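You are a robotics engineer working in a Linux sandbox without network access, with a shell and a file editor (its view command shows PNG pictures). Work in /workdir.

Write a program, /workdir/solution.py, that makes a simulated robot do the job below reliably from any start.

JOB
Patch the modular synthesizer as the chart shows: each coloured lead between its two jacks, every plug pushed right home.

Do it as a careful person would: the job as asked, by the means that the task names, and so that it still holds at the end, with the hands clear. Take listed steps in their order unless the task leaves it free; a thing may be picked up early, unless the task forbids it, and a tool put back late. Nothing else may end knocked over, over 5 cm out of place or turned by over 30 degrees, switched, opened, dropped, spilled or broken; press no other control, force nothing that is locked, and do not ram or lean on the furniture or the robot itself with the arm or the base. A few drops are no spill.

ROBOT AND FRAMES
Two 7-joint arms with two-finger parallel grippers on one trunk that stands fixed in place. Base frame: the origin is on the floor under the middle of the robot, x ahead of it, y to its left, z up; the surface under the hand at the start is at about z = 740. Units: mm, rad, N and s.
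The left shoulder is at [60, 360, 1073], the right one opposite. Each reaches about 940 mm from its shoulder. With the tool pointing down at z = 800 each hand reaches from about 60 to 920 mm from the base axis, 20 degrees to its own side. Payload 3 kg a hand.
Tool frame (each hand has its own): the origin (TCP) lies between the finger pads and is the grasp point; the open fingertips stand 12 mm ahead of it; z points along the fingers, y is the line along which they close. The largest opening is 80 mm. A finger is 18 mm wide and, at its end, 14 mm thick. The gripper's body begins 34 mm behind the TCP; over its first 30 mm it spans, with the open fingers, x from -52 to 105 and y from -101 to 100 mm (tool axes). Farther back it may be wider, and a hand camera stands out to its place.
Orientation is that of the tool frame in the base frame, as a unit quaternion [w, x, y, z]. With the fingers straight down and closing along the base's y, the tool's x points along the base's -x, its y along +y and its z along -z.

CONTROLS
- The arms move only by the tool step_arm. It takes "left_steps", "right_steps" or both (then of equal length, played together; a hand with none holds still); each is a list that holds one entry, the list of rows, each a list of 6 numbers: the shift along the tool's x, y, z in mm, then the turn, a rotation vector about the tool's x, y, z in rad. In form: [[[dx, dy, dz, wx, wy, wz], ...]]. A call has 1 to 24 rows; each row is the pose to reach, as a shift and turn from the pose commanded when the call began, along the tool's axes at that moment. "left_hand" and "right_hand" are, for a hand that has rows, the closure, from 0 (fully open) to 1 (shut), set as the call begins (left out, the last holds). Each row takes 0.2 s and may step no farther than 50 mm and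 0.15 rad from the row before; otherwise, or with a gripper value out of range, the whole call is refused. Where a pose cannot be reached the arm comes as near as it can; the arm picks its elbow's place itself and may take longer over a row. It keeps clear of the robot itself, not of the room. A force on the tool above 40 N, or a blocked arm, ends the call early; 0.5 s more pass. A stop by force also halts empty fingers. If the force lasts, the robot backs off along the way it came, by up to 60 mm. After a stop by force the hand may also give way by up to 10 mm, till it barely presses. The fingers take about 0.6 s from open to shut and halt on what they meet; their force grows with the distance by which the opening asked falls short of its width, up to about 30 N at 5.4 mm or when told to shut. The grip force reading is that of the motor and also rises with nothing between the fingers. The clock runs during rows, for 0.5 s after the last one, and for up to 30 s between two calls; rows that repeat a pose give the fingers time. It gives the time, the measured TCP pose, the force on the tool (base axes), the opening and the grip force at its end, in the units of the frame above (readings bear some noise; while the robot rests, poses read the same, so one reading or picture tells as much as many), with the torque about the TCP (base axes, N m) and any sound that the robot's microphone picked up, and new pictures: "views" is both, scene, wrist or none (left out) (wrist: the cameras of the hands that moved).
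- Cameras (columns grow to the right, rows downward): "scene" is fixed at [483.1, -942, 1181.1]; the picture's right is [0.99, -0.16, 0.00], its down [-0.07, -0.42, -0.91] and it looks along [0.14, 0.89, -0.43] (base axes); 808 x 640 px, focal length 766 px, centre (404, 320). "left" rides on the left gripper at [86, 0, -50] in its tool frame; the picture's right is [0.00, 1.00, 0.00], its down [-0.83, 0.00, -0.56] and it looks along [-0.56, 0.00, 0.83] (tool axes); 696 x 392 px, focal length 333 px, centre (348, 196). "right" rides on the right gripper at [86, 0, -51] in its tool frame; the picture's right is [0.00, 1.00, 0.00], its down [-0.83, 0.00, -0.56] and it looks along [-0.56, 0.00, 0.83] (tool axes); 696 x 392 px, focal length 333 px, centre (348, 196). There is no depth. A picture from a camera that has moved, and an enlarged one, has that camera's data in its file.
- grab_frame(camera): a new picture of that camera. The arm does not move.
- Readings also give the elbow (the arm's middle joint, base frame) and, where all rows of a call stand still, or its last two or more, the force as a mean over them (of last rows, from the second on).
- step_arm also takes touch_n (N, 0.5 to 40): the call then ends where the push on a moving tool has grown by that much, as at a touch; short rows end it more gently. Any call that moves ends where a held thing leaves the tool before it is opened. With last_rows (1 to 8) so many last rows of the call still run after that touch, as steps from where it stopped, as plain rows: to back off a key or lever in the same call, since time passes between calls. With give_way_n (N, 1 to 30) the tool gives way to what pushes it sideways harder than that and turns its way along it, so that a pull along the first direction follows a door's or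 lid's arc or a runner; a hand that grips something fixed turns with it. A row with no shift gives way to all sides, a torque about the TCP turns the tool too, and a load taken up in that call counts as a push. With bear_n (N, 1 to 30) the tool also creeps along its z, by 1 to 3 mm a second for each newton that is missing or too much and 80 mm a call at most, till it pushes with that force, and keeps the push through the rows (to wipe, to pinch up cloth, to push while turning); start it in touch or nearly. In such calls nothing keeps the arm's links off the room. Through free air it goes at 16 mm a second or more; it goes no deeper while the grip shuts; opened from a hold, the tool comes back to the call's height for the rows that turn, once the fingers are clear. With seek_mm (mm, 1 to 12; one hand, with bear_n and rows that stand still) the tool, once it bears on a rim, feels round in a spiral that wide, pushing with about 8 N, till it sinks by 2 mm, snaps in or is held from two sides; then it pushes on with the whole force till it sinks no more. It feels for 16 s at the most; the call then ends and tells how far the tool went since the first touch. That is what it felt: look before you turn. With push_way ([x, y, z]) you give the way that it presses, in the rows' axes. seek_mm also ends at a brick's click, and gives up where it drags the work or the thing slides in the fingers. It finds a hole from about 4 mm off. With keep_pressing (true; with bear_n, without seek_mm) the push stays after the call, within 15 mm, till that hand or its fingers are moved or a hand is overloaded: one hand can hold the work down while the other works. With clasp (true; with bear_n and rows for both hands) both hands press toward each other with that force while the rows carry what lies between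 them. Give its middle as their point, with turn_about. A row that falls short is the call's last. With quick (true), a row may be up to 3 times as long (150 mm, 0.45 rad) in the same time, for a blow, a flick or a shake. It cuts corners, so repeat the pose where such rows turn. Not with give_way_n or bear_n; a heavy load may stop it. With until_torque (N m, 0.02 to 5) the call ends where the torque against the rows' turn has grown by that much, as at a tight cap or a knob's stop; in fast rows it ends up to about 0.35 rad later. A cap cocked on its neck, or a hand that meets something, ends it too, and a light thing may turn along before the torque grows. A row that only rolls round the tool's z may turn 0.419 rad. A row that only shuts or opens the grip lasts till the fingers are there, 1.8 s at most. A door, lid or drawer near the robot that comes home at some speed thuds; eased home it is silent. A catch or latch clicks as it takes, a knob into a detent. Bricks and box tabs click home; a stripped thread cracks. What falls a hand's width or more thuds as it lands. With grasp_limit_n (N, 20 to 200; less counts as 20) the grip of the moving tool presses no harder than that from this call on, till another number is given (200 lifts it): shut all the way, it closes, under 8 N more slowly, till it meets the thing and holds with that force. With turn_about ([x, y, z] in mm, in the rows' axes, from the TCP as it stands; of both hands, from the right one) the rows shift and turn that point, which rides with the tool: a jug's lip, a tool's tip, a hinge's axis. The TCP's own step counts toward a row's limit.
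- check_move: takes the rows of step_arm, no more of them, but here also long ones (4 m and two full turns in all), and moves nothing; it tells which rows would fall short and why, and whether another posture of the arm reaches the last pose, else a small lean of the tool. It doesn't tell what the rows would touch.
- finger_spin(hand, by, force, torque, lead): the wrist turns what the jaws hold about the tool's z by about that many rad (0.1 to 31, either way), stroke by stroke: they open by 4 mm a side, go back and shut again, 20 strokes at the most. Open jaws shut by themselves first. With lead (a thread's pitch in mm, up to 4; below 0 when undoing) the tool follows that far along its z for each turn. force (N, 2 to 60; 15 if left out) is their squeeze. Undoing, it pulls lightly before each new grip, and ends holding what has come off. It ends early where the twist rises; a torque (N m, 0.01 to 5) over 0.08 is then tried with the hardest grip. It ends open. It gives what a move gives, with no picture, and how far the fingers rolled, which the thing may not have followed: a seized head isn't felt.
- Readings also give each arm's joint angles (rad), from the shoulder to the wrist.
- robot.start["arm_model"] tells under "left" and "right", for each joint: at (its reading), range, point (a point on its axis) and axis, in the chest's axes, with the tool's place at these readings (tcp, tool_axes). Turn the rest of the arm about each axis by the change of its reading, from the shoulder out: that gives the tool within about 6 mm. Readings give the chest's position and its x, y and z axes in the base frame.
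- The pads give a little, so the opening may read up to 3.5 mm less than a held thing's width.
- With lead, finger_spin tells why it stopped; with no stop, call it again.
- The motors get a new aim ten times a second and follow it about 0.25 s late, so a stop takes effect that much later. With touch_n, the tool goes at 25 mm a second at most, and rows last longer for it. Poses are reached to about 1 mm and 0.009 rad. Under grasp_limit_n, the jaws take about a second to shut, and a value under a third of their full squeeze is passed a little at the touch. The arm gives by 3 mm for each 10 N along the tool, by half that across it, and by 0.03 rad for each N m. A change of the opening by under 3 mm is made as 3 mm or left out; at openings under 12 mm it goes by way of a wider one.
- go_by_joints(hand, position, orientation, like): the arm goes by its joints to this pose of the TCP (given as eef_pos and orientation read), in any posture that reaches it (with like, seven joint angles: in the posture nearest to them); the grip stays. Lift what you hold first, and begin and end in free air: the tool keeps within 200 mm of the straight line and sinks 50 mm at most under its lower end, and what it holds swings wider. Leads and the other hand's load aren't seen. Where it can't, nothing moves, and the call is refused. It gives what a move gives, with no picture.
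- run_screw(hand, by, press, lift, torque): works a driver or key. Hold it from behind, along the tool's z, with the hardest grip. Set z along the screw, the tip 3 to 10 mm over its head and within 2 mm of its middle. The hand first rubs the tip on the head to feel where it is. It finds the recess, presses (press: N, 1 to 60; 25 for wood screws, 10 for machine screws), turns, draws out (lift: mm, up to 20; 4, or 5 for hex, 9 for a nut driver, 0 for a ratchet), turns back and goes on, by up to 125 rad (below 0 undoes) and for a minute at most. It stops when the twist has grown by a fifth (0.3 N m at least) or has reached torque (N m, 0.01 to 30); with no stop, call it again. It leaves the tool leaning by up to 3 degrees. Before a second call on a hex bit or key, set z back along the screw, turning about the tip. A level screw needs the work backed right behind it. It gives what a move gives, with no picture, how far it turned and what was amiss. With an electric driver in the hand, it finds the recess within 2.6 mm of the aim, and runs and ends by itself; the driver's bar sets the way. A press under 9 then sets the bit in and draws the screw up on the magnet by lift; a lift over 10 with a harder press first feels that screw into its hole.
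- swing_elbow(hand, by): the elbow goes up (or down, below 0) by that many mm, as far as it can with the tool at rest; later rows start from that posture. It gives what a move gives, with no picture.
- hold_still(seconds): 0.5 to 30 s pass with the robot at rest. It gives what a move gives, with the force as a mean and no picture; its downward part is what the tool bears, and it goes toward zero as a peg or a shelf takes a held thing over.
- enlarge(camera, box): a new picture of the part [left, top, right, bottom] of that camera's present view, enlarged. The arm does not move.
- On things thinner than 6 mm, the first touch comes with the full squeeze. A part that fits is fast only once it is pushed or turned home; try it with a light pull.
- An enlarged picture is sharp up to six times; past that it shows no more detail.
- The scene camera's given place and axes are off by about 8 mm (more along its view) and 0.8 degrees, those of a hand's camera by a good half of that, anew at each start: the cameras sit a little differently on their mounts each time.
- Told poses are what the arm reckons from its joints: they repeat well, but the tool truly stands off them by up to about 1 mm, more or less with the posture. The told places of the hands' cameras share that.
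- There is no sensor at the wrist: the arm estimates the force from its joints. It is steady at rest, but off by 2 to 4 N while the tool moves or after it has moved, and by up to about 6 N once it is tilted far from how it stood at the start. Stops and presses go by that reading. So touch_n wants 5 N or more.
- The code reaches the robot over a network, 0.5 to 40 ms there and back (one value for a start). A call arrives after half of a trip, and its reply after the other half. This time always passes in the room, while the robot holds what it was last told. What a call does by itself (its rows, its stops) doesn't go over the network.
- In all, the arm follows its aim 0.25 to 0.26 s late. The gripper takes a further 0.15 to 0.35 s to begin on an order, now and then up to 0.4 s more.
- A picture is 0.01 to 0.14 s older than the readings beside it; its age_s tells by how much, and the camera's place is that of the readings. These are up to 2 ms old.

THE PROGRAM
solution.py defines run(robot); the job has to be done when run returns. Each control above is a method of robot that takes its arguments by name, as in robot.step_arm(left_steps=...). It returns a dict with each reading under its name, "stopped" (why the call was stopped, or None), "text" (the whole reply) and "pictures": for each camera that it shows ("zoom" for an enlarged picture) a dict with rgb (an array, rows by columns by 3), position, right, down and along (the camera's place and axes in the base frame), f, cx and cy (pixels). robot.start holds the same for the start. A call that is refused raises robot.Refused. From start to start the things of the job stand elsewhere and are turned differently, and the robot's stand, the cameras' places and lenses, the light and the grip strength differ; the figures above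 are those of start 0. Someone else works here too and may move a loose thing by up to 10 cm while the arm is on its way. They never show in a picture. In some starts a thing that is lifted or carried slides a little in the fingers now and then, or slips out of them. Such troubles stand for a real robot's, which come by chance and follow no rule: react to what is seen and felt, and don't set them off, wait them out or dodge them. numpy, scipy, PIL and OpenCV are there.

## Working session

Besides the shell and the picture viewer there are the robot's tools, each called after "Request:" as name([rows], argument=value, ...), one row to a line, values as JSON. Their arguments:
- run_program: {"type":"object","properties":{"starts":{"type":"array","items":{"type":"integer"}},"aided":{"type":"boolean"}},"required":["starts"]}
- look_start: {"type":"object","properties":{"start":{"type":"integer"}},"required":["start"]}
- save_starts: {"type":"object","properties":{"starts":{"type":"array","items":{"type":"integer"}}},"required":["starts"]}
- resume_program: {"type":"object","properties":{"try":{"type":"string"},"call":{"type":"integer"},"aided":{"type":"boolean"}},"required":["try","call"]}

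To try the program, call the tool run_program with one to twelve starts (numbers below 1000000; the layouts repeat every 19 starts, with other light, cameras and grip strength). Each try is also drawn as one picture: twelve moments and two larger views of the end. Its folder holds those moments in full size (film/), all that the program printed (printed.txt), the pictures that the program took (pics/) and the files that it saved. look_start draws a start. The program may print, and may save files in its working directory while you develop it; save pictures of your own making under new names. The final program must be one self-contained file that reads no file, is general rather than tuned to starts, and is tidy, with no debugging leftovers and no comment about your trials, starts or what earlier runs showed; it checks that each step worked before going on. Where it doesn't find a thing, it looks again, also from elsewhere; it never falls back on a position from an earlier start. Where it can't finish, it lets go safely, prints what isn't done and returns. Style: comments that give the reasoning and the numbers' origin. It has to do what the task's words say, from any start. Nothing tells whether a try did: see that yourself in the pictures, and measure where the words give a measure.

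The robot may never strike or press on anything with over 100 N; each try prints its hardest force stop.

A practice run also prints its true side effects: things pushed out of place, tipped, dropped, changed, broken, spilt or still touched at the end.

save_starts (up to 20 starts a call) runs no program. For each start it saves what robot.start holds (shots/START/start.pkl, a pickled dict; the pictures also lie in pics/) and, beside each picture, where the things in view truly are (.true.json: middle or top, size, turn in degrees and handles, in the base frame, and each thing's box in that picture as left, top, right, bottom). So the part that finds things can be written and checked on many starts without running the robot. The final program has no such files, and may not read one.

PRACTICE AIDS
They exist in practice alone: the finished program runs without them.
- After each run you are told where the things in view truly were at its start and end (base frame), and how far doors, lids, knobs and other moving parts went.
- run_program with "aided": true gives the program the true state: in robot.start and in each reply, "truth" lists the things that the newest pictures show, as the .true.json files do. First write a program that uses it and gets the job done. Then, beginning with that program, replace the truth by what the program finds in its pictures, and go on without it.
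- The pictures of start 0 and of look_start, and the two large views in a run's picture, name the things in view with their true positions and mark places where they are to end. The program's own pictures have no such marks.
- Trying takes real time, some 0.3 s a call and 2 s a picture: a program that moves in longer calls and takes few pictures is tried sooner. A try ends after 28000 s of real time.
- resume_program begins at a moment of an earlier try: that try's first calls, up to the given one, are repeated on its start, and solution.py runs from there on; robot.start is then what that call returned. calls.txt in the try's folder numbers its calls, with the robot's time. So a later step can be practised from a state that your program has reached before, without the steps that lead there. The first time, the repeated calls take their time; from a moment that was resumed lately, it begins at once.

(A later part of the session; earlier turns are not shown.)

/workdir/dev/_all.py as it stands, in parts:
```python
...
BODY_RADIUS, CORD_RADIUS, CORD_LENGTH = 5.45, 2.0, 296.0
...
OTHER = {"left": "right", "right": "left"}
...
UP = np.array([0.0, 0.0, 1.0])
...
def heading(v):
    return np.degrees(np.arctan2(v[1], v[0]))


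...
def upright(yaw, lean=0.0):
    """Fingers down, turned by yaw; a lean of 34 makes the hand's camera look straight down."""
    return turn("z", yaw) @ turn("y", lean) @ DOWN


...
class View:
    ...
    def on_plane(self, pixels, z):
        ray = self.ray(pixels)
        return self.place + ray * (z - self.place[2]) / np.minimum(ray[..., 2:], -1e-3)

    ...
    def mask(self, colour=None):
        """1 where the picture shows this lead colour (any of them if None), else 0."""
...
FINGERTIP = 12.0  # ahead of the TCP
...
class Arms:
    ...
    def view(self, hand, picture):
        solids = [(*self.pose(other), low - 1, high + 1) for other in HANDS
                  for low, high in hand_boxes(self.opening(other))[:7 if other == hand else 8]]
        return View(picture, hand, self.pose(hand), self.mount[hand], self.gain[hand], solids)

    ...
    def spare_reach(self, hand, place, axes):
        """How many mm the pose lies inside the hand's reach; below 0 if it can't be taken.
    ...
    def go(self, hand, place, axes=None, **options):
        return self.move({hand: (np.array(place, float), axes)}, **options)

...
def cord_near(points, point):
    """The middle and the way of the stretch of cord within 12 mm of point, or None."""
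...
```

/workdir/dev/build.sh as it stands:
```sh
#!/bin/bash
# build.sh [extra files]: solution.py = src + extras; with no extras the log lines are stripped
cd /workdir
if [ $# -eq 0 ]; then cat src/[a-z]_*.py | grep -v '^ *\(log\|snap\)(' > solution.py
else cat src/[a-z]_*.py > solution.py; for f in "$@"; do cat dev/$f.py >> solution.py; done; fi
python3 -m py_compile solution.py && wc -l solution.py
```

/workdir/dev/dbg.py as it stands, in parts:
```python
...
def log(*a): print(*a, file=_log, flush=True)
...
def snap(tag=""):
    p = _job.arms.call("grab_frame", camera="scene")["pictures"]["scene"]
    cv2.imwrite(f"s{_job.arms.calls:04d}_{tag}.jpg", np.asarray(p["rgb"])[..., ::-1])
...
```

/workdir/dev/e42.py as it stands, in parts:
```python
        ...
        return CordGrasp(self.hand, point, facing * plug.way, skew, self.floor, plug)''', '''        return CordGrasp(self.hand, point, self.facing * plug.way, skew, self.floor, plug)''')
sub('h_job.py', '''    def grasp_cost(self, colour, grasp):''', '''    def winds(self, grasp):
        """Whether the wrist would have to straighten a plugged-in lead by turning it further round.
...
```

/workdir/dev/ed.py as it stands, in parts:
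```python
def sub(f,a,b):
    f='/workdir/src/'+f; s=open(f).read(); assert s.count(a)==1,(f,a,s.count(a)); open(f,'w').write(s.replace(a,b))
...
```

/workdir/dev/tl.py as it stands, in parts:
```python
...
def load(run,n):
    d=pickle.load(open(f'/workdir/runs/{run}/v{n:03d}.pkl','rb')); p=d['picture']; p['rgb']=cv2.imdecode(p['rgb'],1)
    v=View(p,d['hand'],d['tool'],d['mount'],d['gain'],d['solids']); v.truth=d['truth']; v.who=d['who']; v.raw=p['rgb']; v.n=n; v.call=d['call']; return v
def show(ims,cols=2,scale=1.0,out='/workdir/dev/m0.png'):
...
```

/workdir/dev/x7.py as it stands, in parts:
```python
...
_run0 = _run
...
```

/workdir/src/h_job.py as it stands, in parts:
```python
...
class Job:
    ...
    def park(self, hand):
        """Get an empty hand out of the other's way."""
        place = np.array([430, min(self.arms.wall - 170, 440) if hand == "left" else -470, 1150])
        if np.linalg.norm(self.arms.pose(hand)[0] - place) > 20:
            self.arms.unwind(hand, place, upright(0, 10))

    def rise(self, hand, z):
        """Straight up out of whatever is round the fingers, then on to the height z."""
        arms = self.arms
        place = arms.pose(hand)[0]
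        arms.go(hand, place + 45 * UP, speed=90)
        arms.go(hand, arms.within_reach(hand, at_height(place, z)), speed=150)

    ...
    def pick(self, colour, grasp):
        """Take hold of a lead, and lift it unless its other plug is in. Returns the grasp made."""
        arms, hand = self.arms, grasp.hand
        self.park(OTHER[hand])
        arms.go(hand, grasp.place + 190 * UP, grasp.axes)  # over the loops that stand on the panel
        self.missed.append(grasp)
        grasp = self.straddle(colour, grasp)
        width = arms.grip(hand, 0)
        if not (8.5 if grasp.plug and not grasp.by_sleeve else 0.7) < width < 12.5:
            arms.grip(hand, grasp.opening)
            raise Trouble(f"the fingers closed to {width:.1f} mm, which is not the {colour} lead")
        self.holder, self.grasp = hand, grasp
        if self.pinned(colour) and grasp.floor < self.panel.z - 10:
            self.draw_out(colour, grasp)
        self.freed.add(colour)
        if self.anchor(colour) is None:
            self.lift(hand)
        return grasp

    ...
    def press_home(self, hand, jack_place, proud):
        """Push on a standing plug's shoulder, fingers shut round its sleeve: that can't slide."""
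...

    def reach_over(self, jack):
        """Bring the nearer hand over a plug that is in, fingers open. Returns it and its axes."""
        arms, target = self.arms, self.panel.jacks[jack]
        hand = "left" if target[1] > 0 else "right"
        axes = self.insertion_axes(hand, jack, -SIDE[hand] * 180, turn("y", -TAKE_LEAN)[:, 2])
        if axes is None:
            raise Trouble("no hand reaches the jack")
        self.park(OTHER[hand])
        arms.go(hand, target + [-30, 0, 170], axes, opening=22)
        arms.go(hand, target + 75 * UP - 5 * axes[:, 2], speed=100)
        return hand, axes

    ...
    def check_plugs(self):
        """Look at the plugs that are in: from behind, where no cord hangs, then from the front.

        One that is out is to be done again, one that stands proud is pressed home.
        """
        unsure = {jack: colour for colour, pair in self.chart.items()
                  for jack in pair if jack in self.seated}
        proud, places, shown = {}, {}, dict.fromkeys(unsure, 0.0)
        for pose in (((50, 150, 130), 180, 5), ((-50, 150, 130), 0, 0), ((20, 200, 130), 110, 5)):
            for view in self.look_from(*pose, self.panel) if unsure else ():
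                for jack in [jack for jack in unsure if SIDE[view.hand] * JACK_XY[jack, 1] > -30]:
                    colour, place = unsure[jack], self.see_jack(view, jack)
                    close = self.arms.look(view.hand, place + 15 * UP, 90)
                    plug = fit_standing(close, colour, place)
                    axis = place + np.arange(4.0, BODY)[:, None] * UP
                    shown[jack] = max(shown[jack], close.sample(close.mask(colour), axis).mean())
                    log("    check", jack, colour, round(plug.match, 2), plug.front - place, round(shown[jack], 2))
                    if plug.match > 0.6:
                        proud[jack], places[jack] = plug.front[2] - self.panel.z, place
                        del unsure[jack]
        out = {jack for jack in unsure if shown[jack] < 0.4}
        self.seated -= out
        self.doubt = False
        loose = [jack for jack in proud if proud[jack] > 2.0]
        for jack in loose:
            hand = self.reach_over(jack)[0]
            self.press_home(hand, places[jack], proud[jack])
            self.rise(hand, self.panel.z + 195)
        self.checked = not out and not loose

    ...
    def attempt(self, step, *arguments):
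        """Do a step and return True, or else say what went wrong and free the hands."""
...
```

View /workdir/dev/m0.png

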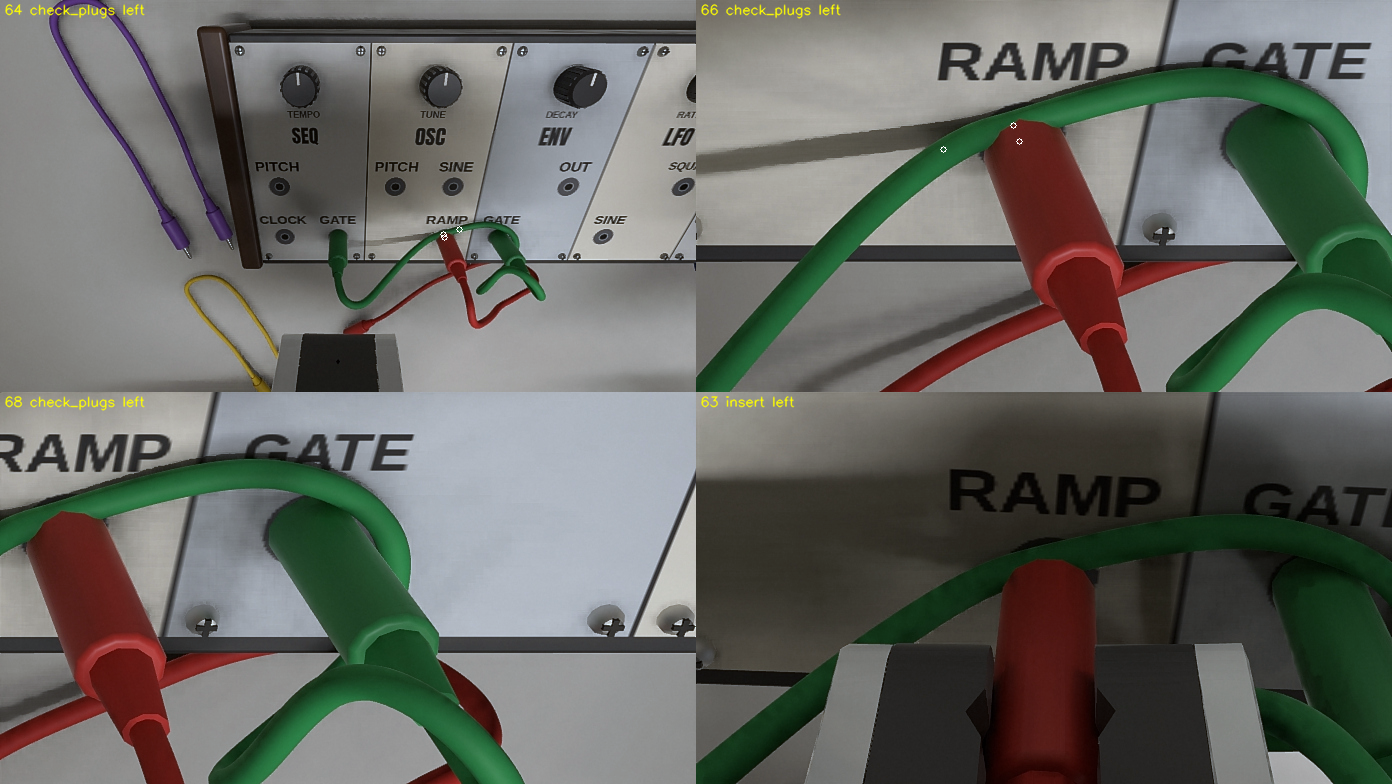

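```bash
cd /workdir/dev; cat ed.py; cat > ed9.py <<'E'
from ed import *
sub('h_job.py','''    def reach_over(self, jack):''','''    def free_cord(self, hand, jack, colour, view):
        """If the view shows another lead's cord pinched under a plug, sweep it out from there.

        Shut fingers do that beside the plug, where their cranks, 22 by 56 mm, pass its neighbours.
        """
        arms, place = self.arms, self.panel.jacks[jack] + CORD_RADIUS * UP
        pixels = np.argwhere(view.mask() > view.mask(colour))[:, ::-1]
        stretch = cord_near(view.on_plane(pixels, place[2]), place)
        if stretch is None:
            return
        away = np.cross(UP, stretch[1])
        away *= np.sign(away @ (stretch[0] - place))
        log("NOTE pinched", stretch[0] - place, away)
        for along, facing in itertools.product((stretch[1], -stretch[1]), (1, -1)):
            start = place + 19 * along - 20 * away + FINGERTIP * UP
            axes = upright(heading(facing * along))
            offsets = np.abs((self.panel.jacks[list(self.seated)] - start - 13 * away) @ axes)
            if (np.all(np.any(offsets[:, :2] > [11 + 6, 28 + 13 + 6], axis=1))
                    and arms.spare_reach(hand, start, axes) > 0):
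                arms.go(hand, start + 110 * UP, axes, speed=100, opening=0)
                arms.go(hand, start + 45 * UP, speed=80)
                if not arms.go(hand, start, speed=25, touch_n=8):
                    arms.go(hand, start + 26 * away, speed=20, touch_n=8)
                    snap("swept")
                self.rise(hand, self.panel.z + 130)
                return

    def reach_over(self, jack):''')
sub('h_job.py','''        proud, places, shown = {}, {}, dict.fromkeys(unsure, 0.0)
''','''        loose, shown = [], dict.fromkeys(unsure, 0.0)
''')
sub('h_job.py','''                        proud[jack], places[jack] = plug.front[2] - self.panel.z, place
                        del unsure[jack]
''','''                        del unsure[jack]
                        if plug.front[2] - self.panel.z > 2.0:
                            loose.append((jack, colour, place, plug.front[2] - self.panel.z, close))
''')
sub('h_job.py','''        loose = [jack for jack in proud if proud[jack] > 2.0]
        for jack in loose:
            hand = self.reach_over(jack)[0]
            self.press_home(hand, places[jack], proud[jack])
''','''        for jack, colour, place, proud, view in loose:
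            self.free_cord(self.reach_over(jack)[0], jack, colour, view)
            hand = self.reach_over(jack)[0]
            self.press_home(hand, place, proud)
''')
E
python3 ed9.py; cat > x8.py <<'E'
def _run(robot):
    global STATE, START
    STATE, START = "/workdir/runs/024_start48/state0349.pkl", "/workdir/shots/10/start.pkl"
    _run0(robot)
def _patch(self):
    for _ in range(3):
        self.attempt(self.check_plugs)
        if self.checked: break
Job.patch = _patch
E
cd ..; dev/build.sh dbg x6 x7 x8
```

```text
def sub(f,a,b):
    f='/workdir/src/'+f; s=open(f).read(); assert s.count(a)==1,(f,a,s.count(a)); open(f,'w').write(s.replace(a,b))
def between(f,a,b,new):
    f='/workdir/src/'+f; s=open(f).read(); assert s.count(a)==1,(a,s.count(a)); i=s.index(a); j=s.index(b,i) if b else len(s); open(f,'w').write(s[:i]+new+s[j:])
2029 solution.py
```

Request:
resume_program(try="024_start48", call=349)

```text
start 48: the program ran to its end; ended at 631 s after 47 calls; force stops 0; side effects: none; picture: runs/035_start48/film.png
truly, at the start (base frame, mm): blue patch lead middle [749.0, 422.0, 743.0]; blue plug middle [662.0, 472.0, 746.0], turned 71.0 degrees; blue plug middle [649.0, 436.0, 746.0], turned 71.0 degrees; yellow patch lead middle [613.0, 264.0, 743.0]; yellow plug middle [513.0, 254.0, 746.0], turned 106.0 degrees; yellow plug middle [523.0, 218.0, 746.0], turned 106.0 degrees; purple patch lead middle [825.0, 284.0, 743.0]; purple plug middle [725.0, 285.0, 746.0], turned 100.0 degrees; purple plug middle [731.0, 247.0, 746.0], turned 100.0 degrees; green patch lead middle [639.0, -207.0, 743.0]; green plug middle [541.0, -228.0, 746.0], turned 113.0 degrees; green plug middle [556.0, -263.0, 746.0], turned 113.0 degrees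; orange patch lead middle [867.0, -380.0, 743.0]; orange plug middle [779.0, -333.0, 746.0], turned 73.0 degrees; orange plug middle [768.0, -370.0, 746.0], turned 73.0 degrees; red patch lead middle [770.0, -418.0, 743.0]
truly, at the end (base frame, mm): blue patch lead middle [704.0, -148.0, 806.0]; blue plug middle [728.0, -120.0, 803.0], turned -62.0 degrees; blue plug middle [724.0, -188.0, 803.0], turned -103.0 degrees; yellow patch lead middle [613.0, 264.0, 743.0]; yellow plug middle [513.0, 254.0, 746.0], turned 106.0 degrees; yellow plug middle [523.0, 218.0, 746.0], turned 106.0 degrees; purple patch lead middle [825.0, 284.0, 743.0]; purple plug middle [725.0, 285.0, 746.0], turned 100.0 degrees; purple plug middle [731.0, 247.0, 746.0], turned 100.0 degrees; green patch lead middle [739.0, 78.0, 819.0]; green plug middle [747.0, 151.0, 803.0], turned -64.0 degrees; green plug middle [740.0, 49.0, 803.0], turned -158.0 degrees; orange patch lead middle [867.0, -380.0, 743.0]; orange plug middle [779.0, -333.0, 746.0], turned 73.0 degrees; orange plug middle [768.0, -370.0, 746.0], turned 73.0 degrees; red patch lead middle [704.0, 41.0, 791.0]
seated 5
```

```bash
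cd /workdir; sed 's/q=\[[^]]*\]//' runs/035_start48/log.txt | cut -c1-170; cd dev; python3 - <<'E'
from tl import *
import re
n=[int(x) for x in re.findall(r'v(\d+) left check_plugs f=1',open('/workdir/runs/035_start48/log.txt').read())]
vs=[load('035_start48',k) for k in n if k]
ims=[cv2.imread(f)[...,::-1][150:542,200:808] for f in glob.glob('/workdir/runs/035_start48/s*swept.jpg')]
show(vs[:6]+ims,3,0.66)
E
```

```text
    v000 left __init__ f=333
    v001 right __init__ f=333
    v002 left _run f=333
    v003 right _run f=333
    c4 t=570.0 look_from L p=[769.3 113.3 954.6] F=[-1.2  0.1  2.5] op=0.0  ey=327 {'left_hand': 1.0, 'right_hand': 1.0}  
    c4 t=570.0 look_from R p=[ 603.3 -312.7 1034.9] F=[0.1 0.6 0. ] op=0.0  ey=-356 {'left_hand': 1.0, 'right_hand': 1.0}  
    c5 t=573.6 look_from L p=[797.5 144.4 922.7] F=[-1.4  1.4  2. ] op=0.0  ey=336 {'left_hand': 1.0, 'right_hand': 1.0}  
    c5 t=573.6 look_from R p=[ 776.1 -154.9  922.6] F=[1.  0.2 0.4] op=0.0  ey=-337 {'left_hand': 1.0, 'right_hand': 1.0}  
    v004 left check_plugs f=333
    v005 right check_plugs f=333
    v006 left check_plugs f=1538
    check 5 red 0.96 [ 0.  -0.1  3.6] 1.0
    v007 left check_plugs f=1538
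    check 1 green 0.98 [-0.  -0.3 -0.8] 1.0
    v008 left check_plugs f=1538
    check 6 green 0.7 [ 0.1 -0.2 -0.5] 1.0
    v009 right check_plugs f=1634
    check 12 blue 1.0 [-0.  -0.1 -0.7] 1.0
    v010 right check_plugs f=1646
    check 15 blue 1.0 [-0.   0.  -0.8] 1.0
    c13 t=581.1 unwind R p=[ 429.3 -470.2 1149.9] F=[ 2.  -0.6  0. ] op=0.0  ey=-311 {'hand': 'right'}  
    c14 t=582.7 reach_over L p=[711.8  83.6 961.9] F=[-0.3  1.9  1.1] op=22.0  ey=330 {'left_hand': 0.72}  
    c15 t=584.6 reach_over L p=[741.1  82.6 872.8] F=[-1.8  1.1  2.1] op=22.0  ey=319   
NOTE pinched [ 4.3  1.7 -0. ] [ 0.9  0.3 -0. ]
    c16 t=588.8 free_cord L p=[717.6  95.  915.6] F=[-0.8  1.3  1.9] op=0.0  ey=290 {'left_hand': 1.0}  
    c17 t=590.7 free_cord L p=[717.   94.7 851. ] F=[-0.7  1.9  2. ] op=0.0  ey=285   
    c18 t=593.5 free_cord L p=[717.   93.9 809.5] F=[-4.5  2.5  6.7] op=0.0  ey=281 {'touch_n': 8}  
    c19 t=595.8 free_cord L p=[741.  103.6 804.4] F=[-4.9  0.4  1.8] op=0.0  ey=282 {'touch_n': 8}  
    c21 t=597.4 rise L p=[741.2 103.6 848.3] F=[-1.2  0.9 -1.9] op=0.0  ey=286   
    c22 t=598.9 rise L p=[741.  103.1 922.5] F=[-0.2  0.3  1.1] op=0.0  ey=291   
    c23 t=603.0 reach_over L p=[713.   83.  962.8] F=[-0.2  1.8  0.8] op=22.0  ey=326 {'left_hand': 0.72}  
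    c24 t=605.0 reach_over L p=[740.2  82.3 871.7] F=[-3.   1.7  1.5] op=22.0  ey=316   
    c25 t=606.7 press_home L p=[743.5  84.3 836.9] F=[-0.2  2.3  5. ] op=19.2  ey=312 {'left_hand': 0.76}  
    c26 t=608.2 press_home L p=[742.9  82.5 836.9] F=[-1.3  0.   5. ] op=5.6  ey=312 {'left_hand': 1.0}  
    c27 t=609.2 press L p=[743.7  82.1 837. ] F=[-2.8  1.1 10.7] op=5.6  ey=311   
    c28 t=610.1 press L p=[743.7  82.  837. ] F=[-3.   1.4 13.9] op=5.6  ey=311   
    c29 t=611.0 press L p=[743.1  82.1 835.4] F=[-1.9  1.4 13.7] op=5.6  ey=312  ['heard: snap'] 
    c30 t=612.0 press L p=[743.1  81.8 834.6] F=[-1.9  4.  15.3] op=5.6  ey=311   
    c31 t=612.9 press L p=[743.1  82.  834.4] F=[-2.2  3.2 17.4] op=5.6  ey=311   
    c32 t=613.8 press L p=[743.3  82.  834.3] F=[-2.7  4.9 19.3] op=5.6  ey=311   
    c33 t=614.8 press L p=[743.   82.4 833.9] F=[-2.4  3.4 21.9] op=5.6  ey=312   
    c34 t=615.7 press L p=[743.   82.5 833.6] F=[-2.7  3.5 23.6] op=5.6  ey=312   
    c35 t=616.6 relax L p=[743.2  82.7 833.6] F=[-2.6  1.8  5.4] op=5.6  ey=311   
    c36 t=618.2 press_home L p=[743.1  82.7 833.5] F=[-1.7  2.   1.1] op=18.6  ey=311 {'left_hand': 0.76}  
NOTE home ['heard: snap']
    c37 t=619.7 rise L p=[744.   84.  876.4] F=[-0.8  2.2 -0.8] op=18.6  ey=314   
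    c38 t=621.5 rise L p=[742.6  82.  988.1] F=[-0.8  0.6  1.6] op=18.6  ey=315   
    c39 t=625.0 look_from L p=[769.5 114.  955.6] F=[-0.2  1.4  1.6] op=0.0  ey=326 {'left_hand': 1.0, 'right_hand': 1.0}  
    c39 t=625.0 look_from R p=[ 603.5 -311.9 1036. ] F=[-0.7  1.1  0.3] op=0.0  ey=-356 {'left_hand': 1.0, 'right_hand': 1.0}  
    c40 t=628.5 look_from L p=[797.  144.3 921.9] F=[-0.4  1.9  2.7] op=0.0  ey=334 {'left_hand': 1.0, 'right_hand': 1.0}  
    c40 t=628.5 look_from R p=[ 776.4 -154.9  922.1] F=[-0.3  0.2 -0.2] op=0.0  ey=-338 {'left_hand': 1.0, 'right_hand': 1.0}  
    v011 left check_plugs f=333
    v012 right check_plugs f=333
    v013 left check_plugs f=1537
    check 5 red 0.84 [ 0.1 -0.2 -0.3] 0.77
    v014 left check_plugs f=1547
    check 1 green 1.0 [-0.  -0.1 -0.8] 1.0
    v015 left check_plugs f=1537
    check 6 green 0.8 [ 0.1 -0.2 -0.4] 1.0
    v016 right check_plugs f=1634
    check 12 blue 1.0 [ 0.1  0.2 -0.3] 1.0
    v017 right check_plugs f=1634
    check 15 blue 0.96 [-0.1  0.3 -0.7] 1.0
END seated [1, 5, 6, 12, 15] real 119 s
```

View /workdir/dev/m0.png

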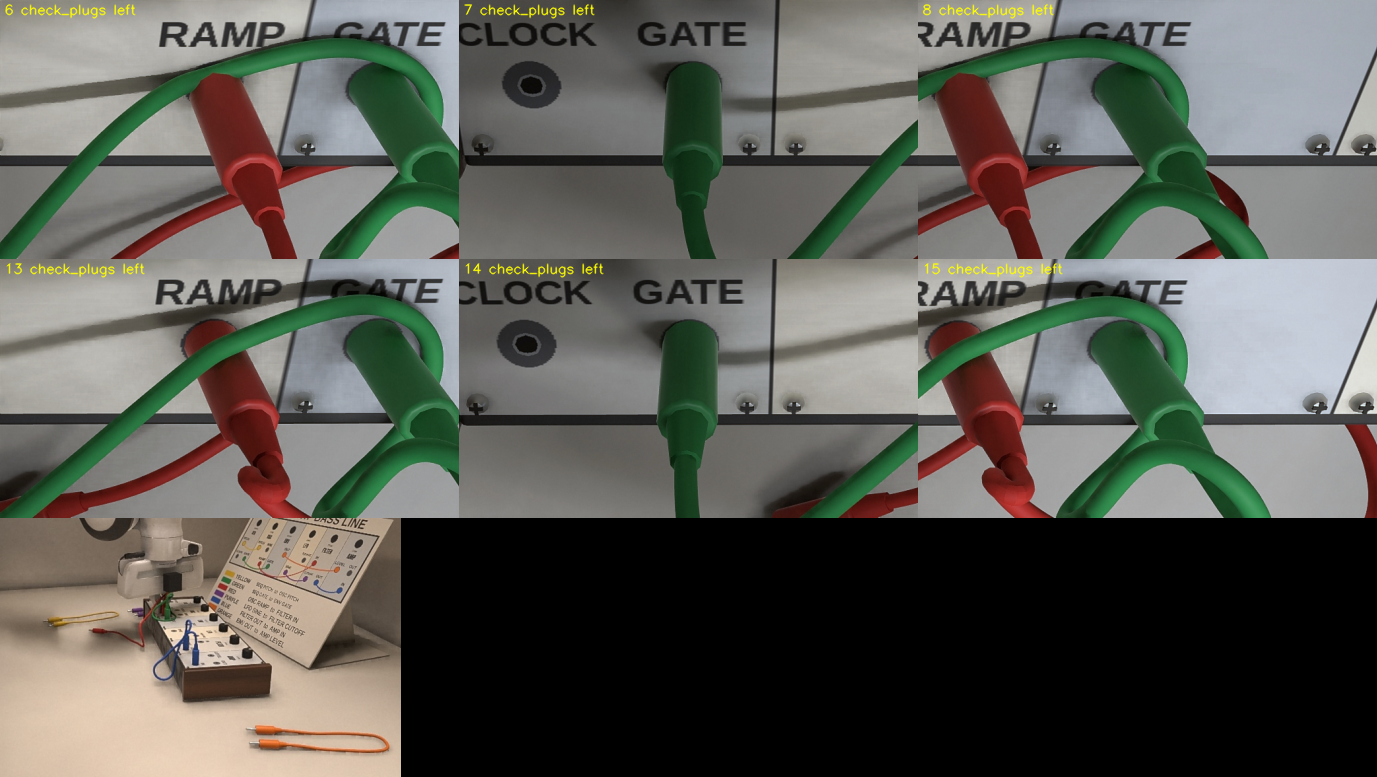

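```bash
cd /workdir/dev; cat > ed9.py <<'E'
from ed import *
sub('h_job.py','def free_cord(self, hand, jack, colour, view):','def free_cord(self, jack, colour, view):')
sub('h_job.py','''        away = np.cross(UP, stretch[1])
''','''        hand, away = "left" if place[1] > 0 else "right", np.cross(UP, stretch[1])
''')
sub('h_job.py','''                arms.go(hand, start + 110 * UP, axes, speed=100, opening=0)
                arms.go(hand, start + 45 * UP, speed=80)
''','''                self.park(OTHER[hand])
                arms.go(hand, start + [-30, 0, 150], axes, opening=0)
                arms.go(hand, start + 45 * UP, speed=90)
''')
sub('h_job.py','''            self.free_cord(self.reach_over(jack)[0], jack, colour, view)
''','''            self.free_cord(jack, colour, view)
''')
E
python3 ed9.py; cd ..; dev/build.sh dbg x6 x7; ALL=1 python3 dev/sum.py 024_start38 | cut -c1-220 | head -40
```

```text
2021 solution.py
#### 024_start38
r1 c25 green a- j1 R 524 -172 746 171 0 plug PIN [in F 6.31] ok
r2 c100 green a1 j6 R 433 95 746 -135 0 plug  [in T -0.07] ok
r3 c147 purple a- j11 L 493 126 746 171 0 plug PIN [in F 3.72] ok
r4 c212 purple a11 j- R 539 -102 746 114 68 plug 
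r5 c235 purple a11 j8 L 373 34 746 155 0 plug  {refused} [in F 5.21] ok
r6 c295 blue a- j15 L 443 296 746 147 0 plug  [in T 1.64] ok
r7 c344 blue a15 j12 L 250 -108 746 -166 0 plug  !! blue lead is not where it was
r8 c365 blue a15 j- L 264 -105 746 -166 0 plug  !! blue lead is not where it was
r9 c385 blue a15 j12 L 250 -108 746 -166 0 plug  !! blue lead is not where it was
r10 c405 blue a15 j- R 334 -95 742 21 0 cord  !! fingers closed to 0.0 mm, which is not blue lead
r11 c433 blue a15 j- L 339 -57 742 43 0 cord  !! blue lead is not where it was
r12 c453 blue a15 j- R 301 -88 742 29 0 cord 
r13 c480 blue a15 j12 L 261 -10 746 94 0 plug  !! blue lead is not where it was
r14 c500 blue a15 j12 L 260 -11 746 94 0 plug  !! blue lead is not where it was
r15 c520 blue a15 j- L 261 -24 746 97 0 plug  !! blue lead is not where it was
r16 c540 blue a15 j12 L 259 -56 746 157 0 plug  !! blue lead is not where it was
r17 c560 blue a15 j- R 296 -84 742 -36 0 cord  !! blue lead is not where it was
r18 c580 blue a15 j12 R 258 -56 746 159 0 plug  !! blue lead is not where it was
r19 c600 blue a15 j- R 272 -61 746 158 0 plug  !! blue lead is not where it was
r20 c620 red a- j5 R 582 -459 746 -161 0 plug  [in F 11.7] [in F 5.5] ok
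r21 c677 red a5 j10 L 363 179 746 129 0 plug  [in F 1.81] ok
r22 c725 yellow a- j3 L 506 255 746 172 0 plug PIN !! yellow plug does not sit right in left hand
r23 c772 orange a- j7 R 498 -337 746 164 0 plug  [in F 4.72] ok
r24 c824 orange a7 j13 R 351 27 746 134 0 plug  {refused} !! left hand fell short of its goal {refused}
END seated [1, 5, 6, 7, 8, 10, 11, 15] real 3332 s
```

Request:
resume_program(try="024_start38", call=212)

```text
start 38: the program ran to its end; ended at 602 s after 145 calls; force stops 1, the hardest at 58 N; side effects: none; picture: runs/036_start38/film.png
truly, at the start (base frame, mm): blue patch lead middle [555.0, 276.0, 743.0]; blue plug middle [475.0, 323.0, 746.0], turned 56.0 degrees; blue plug middle [453.0, 292.0, 746.0], turned 56.0 degrees; yellow patch lead middle [615.0, 226.0, 743.0]; yellow plug middle [517.0, 248.0, 746.0], turned 88.0 degrees; yellow plug middle [516.0, 210.0, 746.0], turned 88.0 degrees; purple patch lead middle [606.0, 121.0, 743.0]; purple plug middle [515.0, 163.0, 746.0], turned 76.0 degrees; purple plug middle [506.0, 126.0, 746.0], turned 76.0 degrees; green patch lead middle [605.0, -245.0, 743.0]; green plug middle [536.0, -174.0, 746.0], turned 81.0 degrees; green plug middle [530.0, -212.0, 746.0], turned 81.0 degrees; orange patch lead middle [600.0, -383.0, 743.0]; orange plug middle [510.0, -340.0, 746.0], turned 75.0 degrees; orange plug middle [500.0, -376.0, 746.0], turned 75.0 degrees; red patch lead middle [693.0, -442.0, 743.0]
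truly, at the end (base frame, mm): blue patch lead middle [533.0, -153.0, 781.0]; blue plug middle [401.0, -169.0, 747.0], turned 82.0 degrees; blue plug middle [610.0, -189.0, 803.0], turned -99.0 degrees; yellow patch lead middle [615.0, 226.0, 742.0]; yellow plug middle [518.0, 255.0, 746.0], turned 83.0 degrees; yellow plug middle [516.0, 213.0, 746.0], turned 84.0 degrees; purple patch lead middle [609.0, -30.0, 822.0]; purple plug middle [606.0, -19.0, 803.0], turned -57.0 degrees; purple plug middle [608.0, -87.0, 803.0], turned -99.0 degrees; green patch lead middle [597.0, 119.0, 868.0]; green plug middle [604.0, 49.0, 804.0], turned 1.0 degrees; orange patch lead middle [600.0, -383.0, 743.0]; orange plug middle [510.0, -340.0, 746.0], turned 75.0 degrees; orange plug middle [500.0, -376.0, 746.0], turned 75.0 degrees; red patch lead middle [693.0, -442.0, 743.0]; red plug middle [593.0, -455.0, 746.0], turned 108.0 degrees
truly, parts that move: amplifier gain knob turns from 0 (shut) to 270 (open) degrees: 135 at the start, 135 to 135 on the way, 135 at the end
/workdir/runs/024_start38/state0212.pkl
seated 5
```

```bash
cd /workdir; ALL=1 python3 dev/sum.py 036_start38 | cut -c1-220; grep -n "stopped" runs/036_start38/log.txt | sed 's/q=\[[^]]*\]//' | cut -c1-260; cat runs/036_start38/printed.txt
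```

```text
#### 036_start38
r1 c3 purple a11 j- L 520 1 742 -147 -20 cord 
r2 c24 purple a11 j- R 458 -96 742 -64 0 cord 
r3 c44 purple a11 j8 R 425 -134 746 -121 0 plug  [in F 4.37] ok
r4 c94 blue a- j15 L 443 297 746 146 0 plug  [in F 3.34] ok
END seated [1, 6, 8, 11, 15] real 654 s
22:    c17 t=375.2 touch_down L p=[519.4   0.3 752.2] F=[ 0.4 -0.9  1.2] op=22.0  ey=260 {'touch_n': 6}  stopped in row 7 (left hand): the force on the tool changed by as much as was asked; the commanded pose now lies on the row's line
44:    c37 t=408.6 touch_down R p=[459.2 -97.1 752.5] F=[ 0.8 -0.2  2.3] op=14.0  ey=-312 {'touch_n': 6}  stopped in row 8 (right hand): the force on the tool changed by as much as was asked; the commanded pose now lies on the row's lin
90:    c79 t=491.4 insert L p=[605.1 -18.6 821.3] F=[ 0.9 -1.   2.7] op=10.4  ey=272 {'bear_n': 12, 'seek_mm': 4} ['the left tool went since the first touch: [-0.7, 0.7, -5.4]'] stopped in row 4 (left hand): it sank and bears again, or is held from two sides; 
149:    c132 t=588.9 insert R p=[ 608.9 -189.9  821.2] F=[0.1 0.8 2.4] op=10.0  ey=-360 {'bear_n': 12, 'seek_mm': 4} ['the right tool went since the first touch: [-0.9, -0.8, -3.1]'] stopped in row 4 (right hand): it sank and bears again, or is held from two s
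/workdir/runs/024_start38/state0212.pkl
seated 5
```

View /workdir/runs/036_start38/film.png

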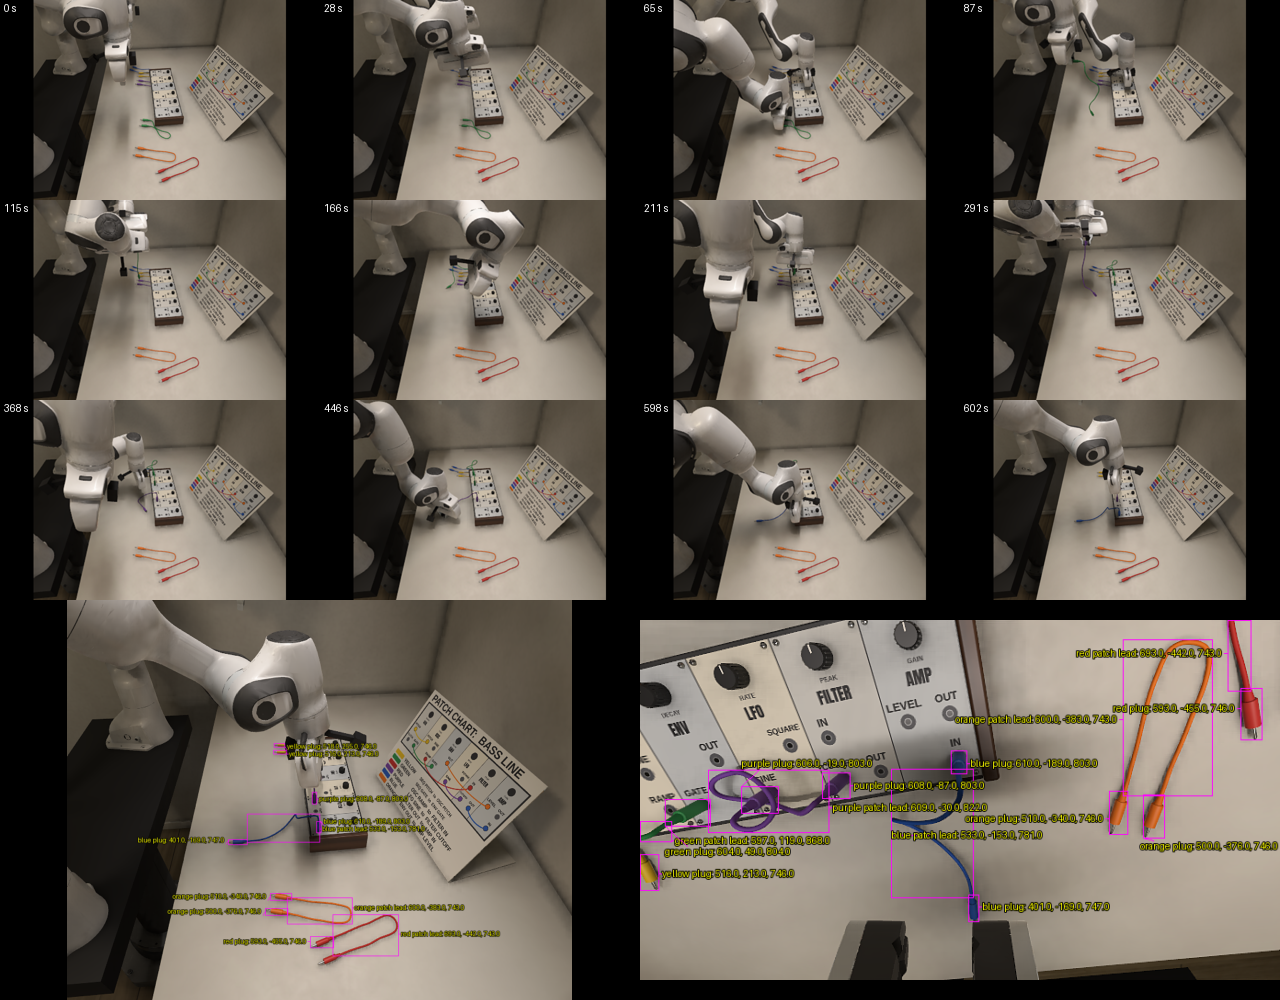

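```bash
cd /workdir; grep -H "passed its limit" runs/02[0-9]_start*/log.txt runs/03*/log.txt | sed 's/q=\[[^]]*\]//; s/stopped in row.*passed its limit//; s/(the readings.*//' | cut -c6-190 | awk '{n=$(NF-1); print n, $0}' | sort -rn | head -24
```

```text
58 024_start38/log.txt:    c51 t=77.2 draw_out R p=[ 395.9 -128.6 1036.4] F=[1.  0.7 0.5] op=10.1  ey=-318    at 58 N 
55 024_start11/log.txt:    c474 t=821.8 press R p=[ 670.9 -153.9  818.3] F=[-1.4 -0.8  0.9] op=10.4  ey=-346    at 55 N 
46 033_start48/log.txt:    c26 t=587.2 press L p=[741.9  83.  832. ] F=[-2.2  1.4  4.3] op=6.5  ey=315    at 46 N 
45 020_start19/log.txt:    c415 t=759.2 press R p=[660.5  -1.8 804.4] F=[2.  0.3 1.5] op=9.9  ey=-280    at 45 N 
42 024_start48/log.txt:    c1459 t=2150.4 press L p=[743.4  83.1 829.3] F=[-1.6  1.6  1.5] op=6.5  ey=314  ['heard: snap']  at 42 N 
40 033_start48/log.txt:    c42 t=601.0 press L p=[742.4  82.7 831.9] F=[-3.4  2.2  6.6] op=6.5  ey=317    at 40 N 
40 025_start11/log.txt:    c42 t=80.0 _patch R p=[ 478.2 -274.   762.8] F=[ 8.3  5.7 -0.5] op=6.5  ey=-378    at 40 N 
40 024_start36/log.txt:    c59 t=85.2 draw_out L p=[463.8 121.8 766.6] F=[-0.2 -1.2  0.7] op=10.1  ey=285    at 40 N 
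40 024_start36/log.txt:    c49 t=72.8 draw_out L p=[540.2 127.8 752.2] F=[ 0.5 -0.4  0.7] op=10.1  ey=291    at 40 N 
40 024_start18/log.txt:    c506 t=855.5 press R p=[659.9 -87.7 805.3] F=[0.7 0.4 1.9] op=14.0  ey=-320    at 40 N 
40 024_start11/log.txt:    c798 t=1336.9 draw_out R p=[ 540.1 -312.4  752.7] F=[ 1.9 -0.2  0.2] op=10.3  ey=-398    at 40 N 
40 024_start11/log.txt:    c788 t=1326.2 draw_out R p=[ 539.8 -311.9  752.5] F=[ 2.3 -0.7  0.9] op=10.3  ey=-398    at 40 N 
40 020_start4/log.txt:TROUBLE  at 40 N 
40 020_start4/log.txt:    c140 t=240.5 pick L p=[605.8 420.7 752.4] F=[-0.8 -0.9  0.4] op=10.4  ey=438 {'left_hand': 1.0}   at 40 N 
40 020_start25/log.txt:TROUBLE  at 40 N 
40 020_start25/log.txt:    c411 t=716.1 pick R p=[ 574.8 -348.   752.5] F=[-0.1 -0.5  0. ] op=10.3  ey=-375 {'right_hand': 1.0}   at 40 N 
40 020_start21/log.txt:    c259 t=493.9 insert R p=[678.5 -89.3 804.6] F=[-1.8  1.2 -1.2] op=10.4  ey=-322 {'bear_n': 12, 'seek_mm': 7}   at 40 N 
40 020_start19/log.txt:TROUBLE  at 40 N 
40 020_start19/log.txt:    c484 t=896.6 press L p=[553.2  61.1 817.7] F=[1.3 1.7 3.3] op=10.4  ey=122  ['heard: snap']  at 40 N 
40 020_start19/log.txt:    c39 t=57.3 pick L p=[504.2 166.2 752.4] F=[-0.6  1.4  1.3] op=10.2  ey=335 {'left_hand': 1.0}   at 40 N 
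40 020_start13/log.txt:TROUBLE  at 40 N 
40 020_start13/log.txt:TROUBLE  at 40 N 
40 020_start13/log.txt:    c611 t=1066.9 pick R p=[ 567.7 -317.7  752.2] F=[-0.2  0.2  1.5] op=4.0  ey=-409 {'right_hand': 1.0}   at 40 N 
40 020_start13/log.txt:    c313 t=537.9 pick R p=[ 392.  -110.1  752.3] F=[ 0.1 -0.5  1.3] op=10.3  ey=-280 {'right_hand': 1.0}   at 40 N 
```

```bash
cd /workdir; grep -n -B6 -A12 "TROUBLE" runs/024_start28/log.txt | grep -v " v[0-9]" | cut -c1-330 | head -60
```

```text
670-    c583 t=1008.4 look_from L p=[ 597.5  259.9 1050.5] F=[ 2.1 -1.8 -0.6] op=0.0 q=[ 2.4 -0.8 -1.9  1.5 -0.5  1.9  0.6] ey=473 {'left_hand': 1.0, 'right_hand': 1.0}  
671-    c583 t=1008.4 look_from R p=[ 596.4 -260.2 1049.1] F=[-0.3 -2.7 -2.3] op=0.0 q=[-0.2  0.4  0.5  1.5 -0.1  1.8  0.3] ey=-369 {'left_hand': 1.0, 'right_hand': 1.0}  
674-ROUND yellow anchor 2 jack 3 ('right', array([509.5, 152.7, 745.8]), -151, 0, True) pinned False
675-    c586 t=1013.8 unwind L p=[ 567.   348.  1173.6] F=[ 1.7 -1.1 -0.7] op=0.0 q=[ 1.8 -0.7 -1.5  1.7 -0.3  1.8  0.4] ey=531 {'hand': 'left'}  stopped (left hand): the arm was blocked; the commanded pose is now the measured one
676:TROUBLE a move was stopped (left hand): the arm was blocked; the commanded pose is now the measured one
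677-    c588 t=1016.4 unwind L p=[ 538.2  374.  1221.4] F=[ 0.9 -0.9 -1.7] op=0.0 q=[ 1.5 -0.6 -1.3  1.8 -0.2  1.7  0.3] ey=524 {'hand': 'left'}  stopped (left hand): the arm was blocked; the commanded pose is now the measured one
678:TROUBLE in recovery a move was stopped (left hand): the arm was blocked; the commanded pose is now the measured one
679-    c589 t=1020.3 unwind L p=[ 429.9  440.2 1149.4] F=[ 2.   1.  -0.9] op=0.0 q=[-0.5 -0.5  0.2  2.3  0.1  1.5 -0.3] ey=310 {'hand': 'left'}  
680-    c590 t=1022.0 withdraw R p=[ 624.5 -259.5 1091.1] F=[ 0.2 -1.6 -1.1] op=0.0 q=[-0.2  0.5  0.5  1.3 -0.1  1.9  0.3] ey=-365   
681-    c591 t=1022.8 withdraw R p=[ 625.6 -259.3 1080.8] F=[ 0.2 -1.1 -1.9] op=0.0 q=[-0.2  0.5  0.4  1.3 -0.1  1.9  0.3] ey=-366   
682-    c592 t=1025.1 unwind R p=[ 429.8 -470.5 1149.7] F=[-0.2  1.3 -0.8] op=0.0 q=[-0.6 -0.5  0.3  2.3  0.1  1.5 -0.4] ey=-304 {'hand': 'right'}  
683-== round 13 after call 592, real 2661 s, cpu 80 s, seated [1, 2, 5, 6, 8, 10, 11, 12, 15]
684-    c593 t=1027.5 look_from L p=[ 596.7  259.8 1050.8] F=[ 1.2 -1.4 -2. ] op=0.0 q=[-0.2  0.4  0.5  1.5 -0.1  1.8  0.3] ey=370 {'left_hand': 1.0, 'right_hand': 1.0}  
685-    c593 t=1027.5 look_from R p=[ 597.5 -259.7 1050.6] F=[ 0.1 -2.   0.2] op=0.0 q=[-0.3  0.5  0.5  1.5 -0.1  1.8  0.3] ey=-377 {'left_hand': 1.0, 'right_hand': 1.0}  
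688-ROUND yellow anchor 2 jack 3 ('right', array([509.9, 152.5, 745.8]), -151, 0, True) pinned False
689-    c596 t=1032.2 unwind L p=[ 430.   440.4 1150.5] F=[ 1.2  0.3 -0.1] op=0.0 q=[-0.5 -0.5  0.2  2.3  0.1  1.5 -0.3] ey=312 {'hand': 'left'}  
690-    c597 t=1035.3 pick R p=[508.9 152.6 942.8] F=[0.2 0.2 0.7] op=0.0 q=[ 0.3  0.6  0.7  1.6 -0.4  1.   0.6] ey=-239   
```

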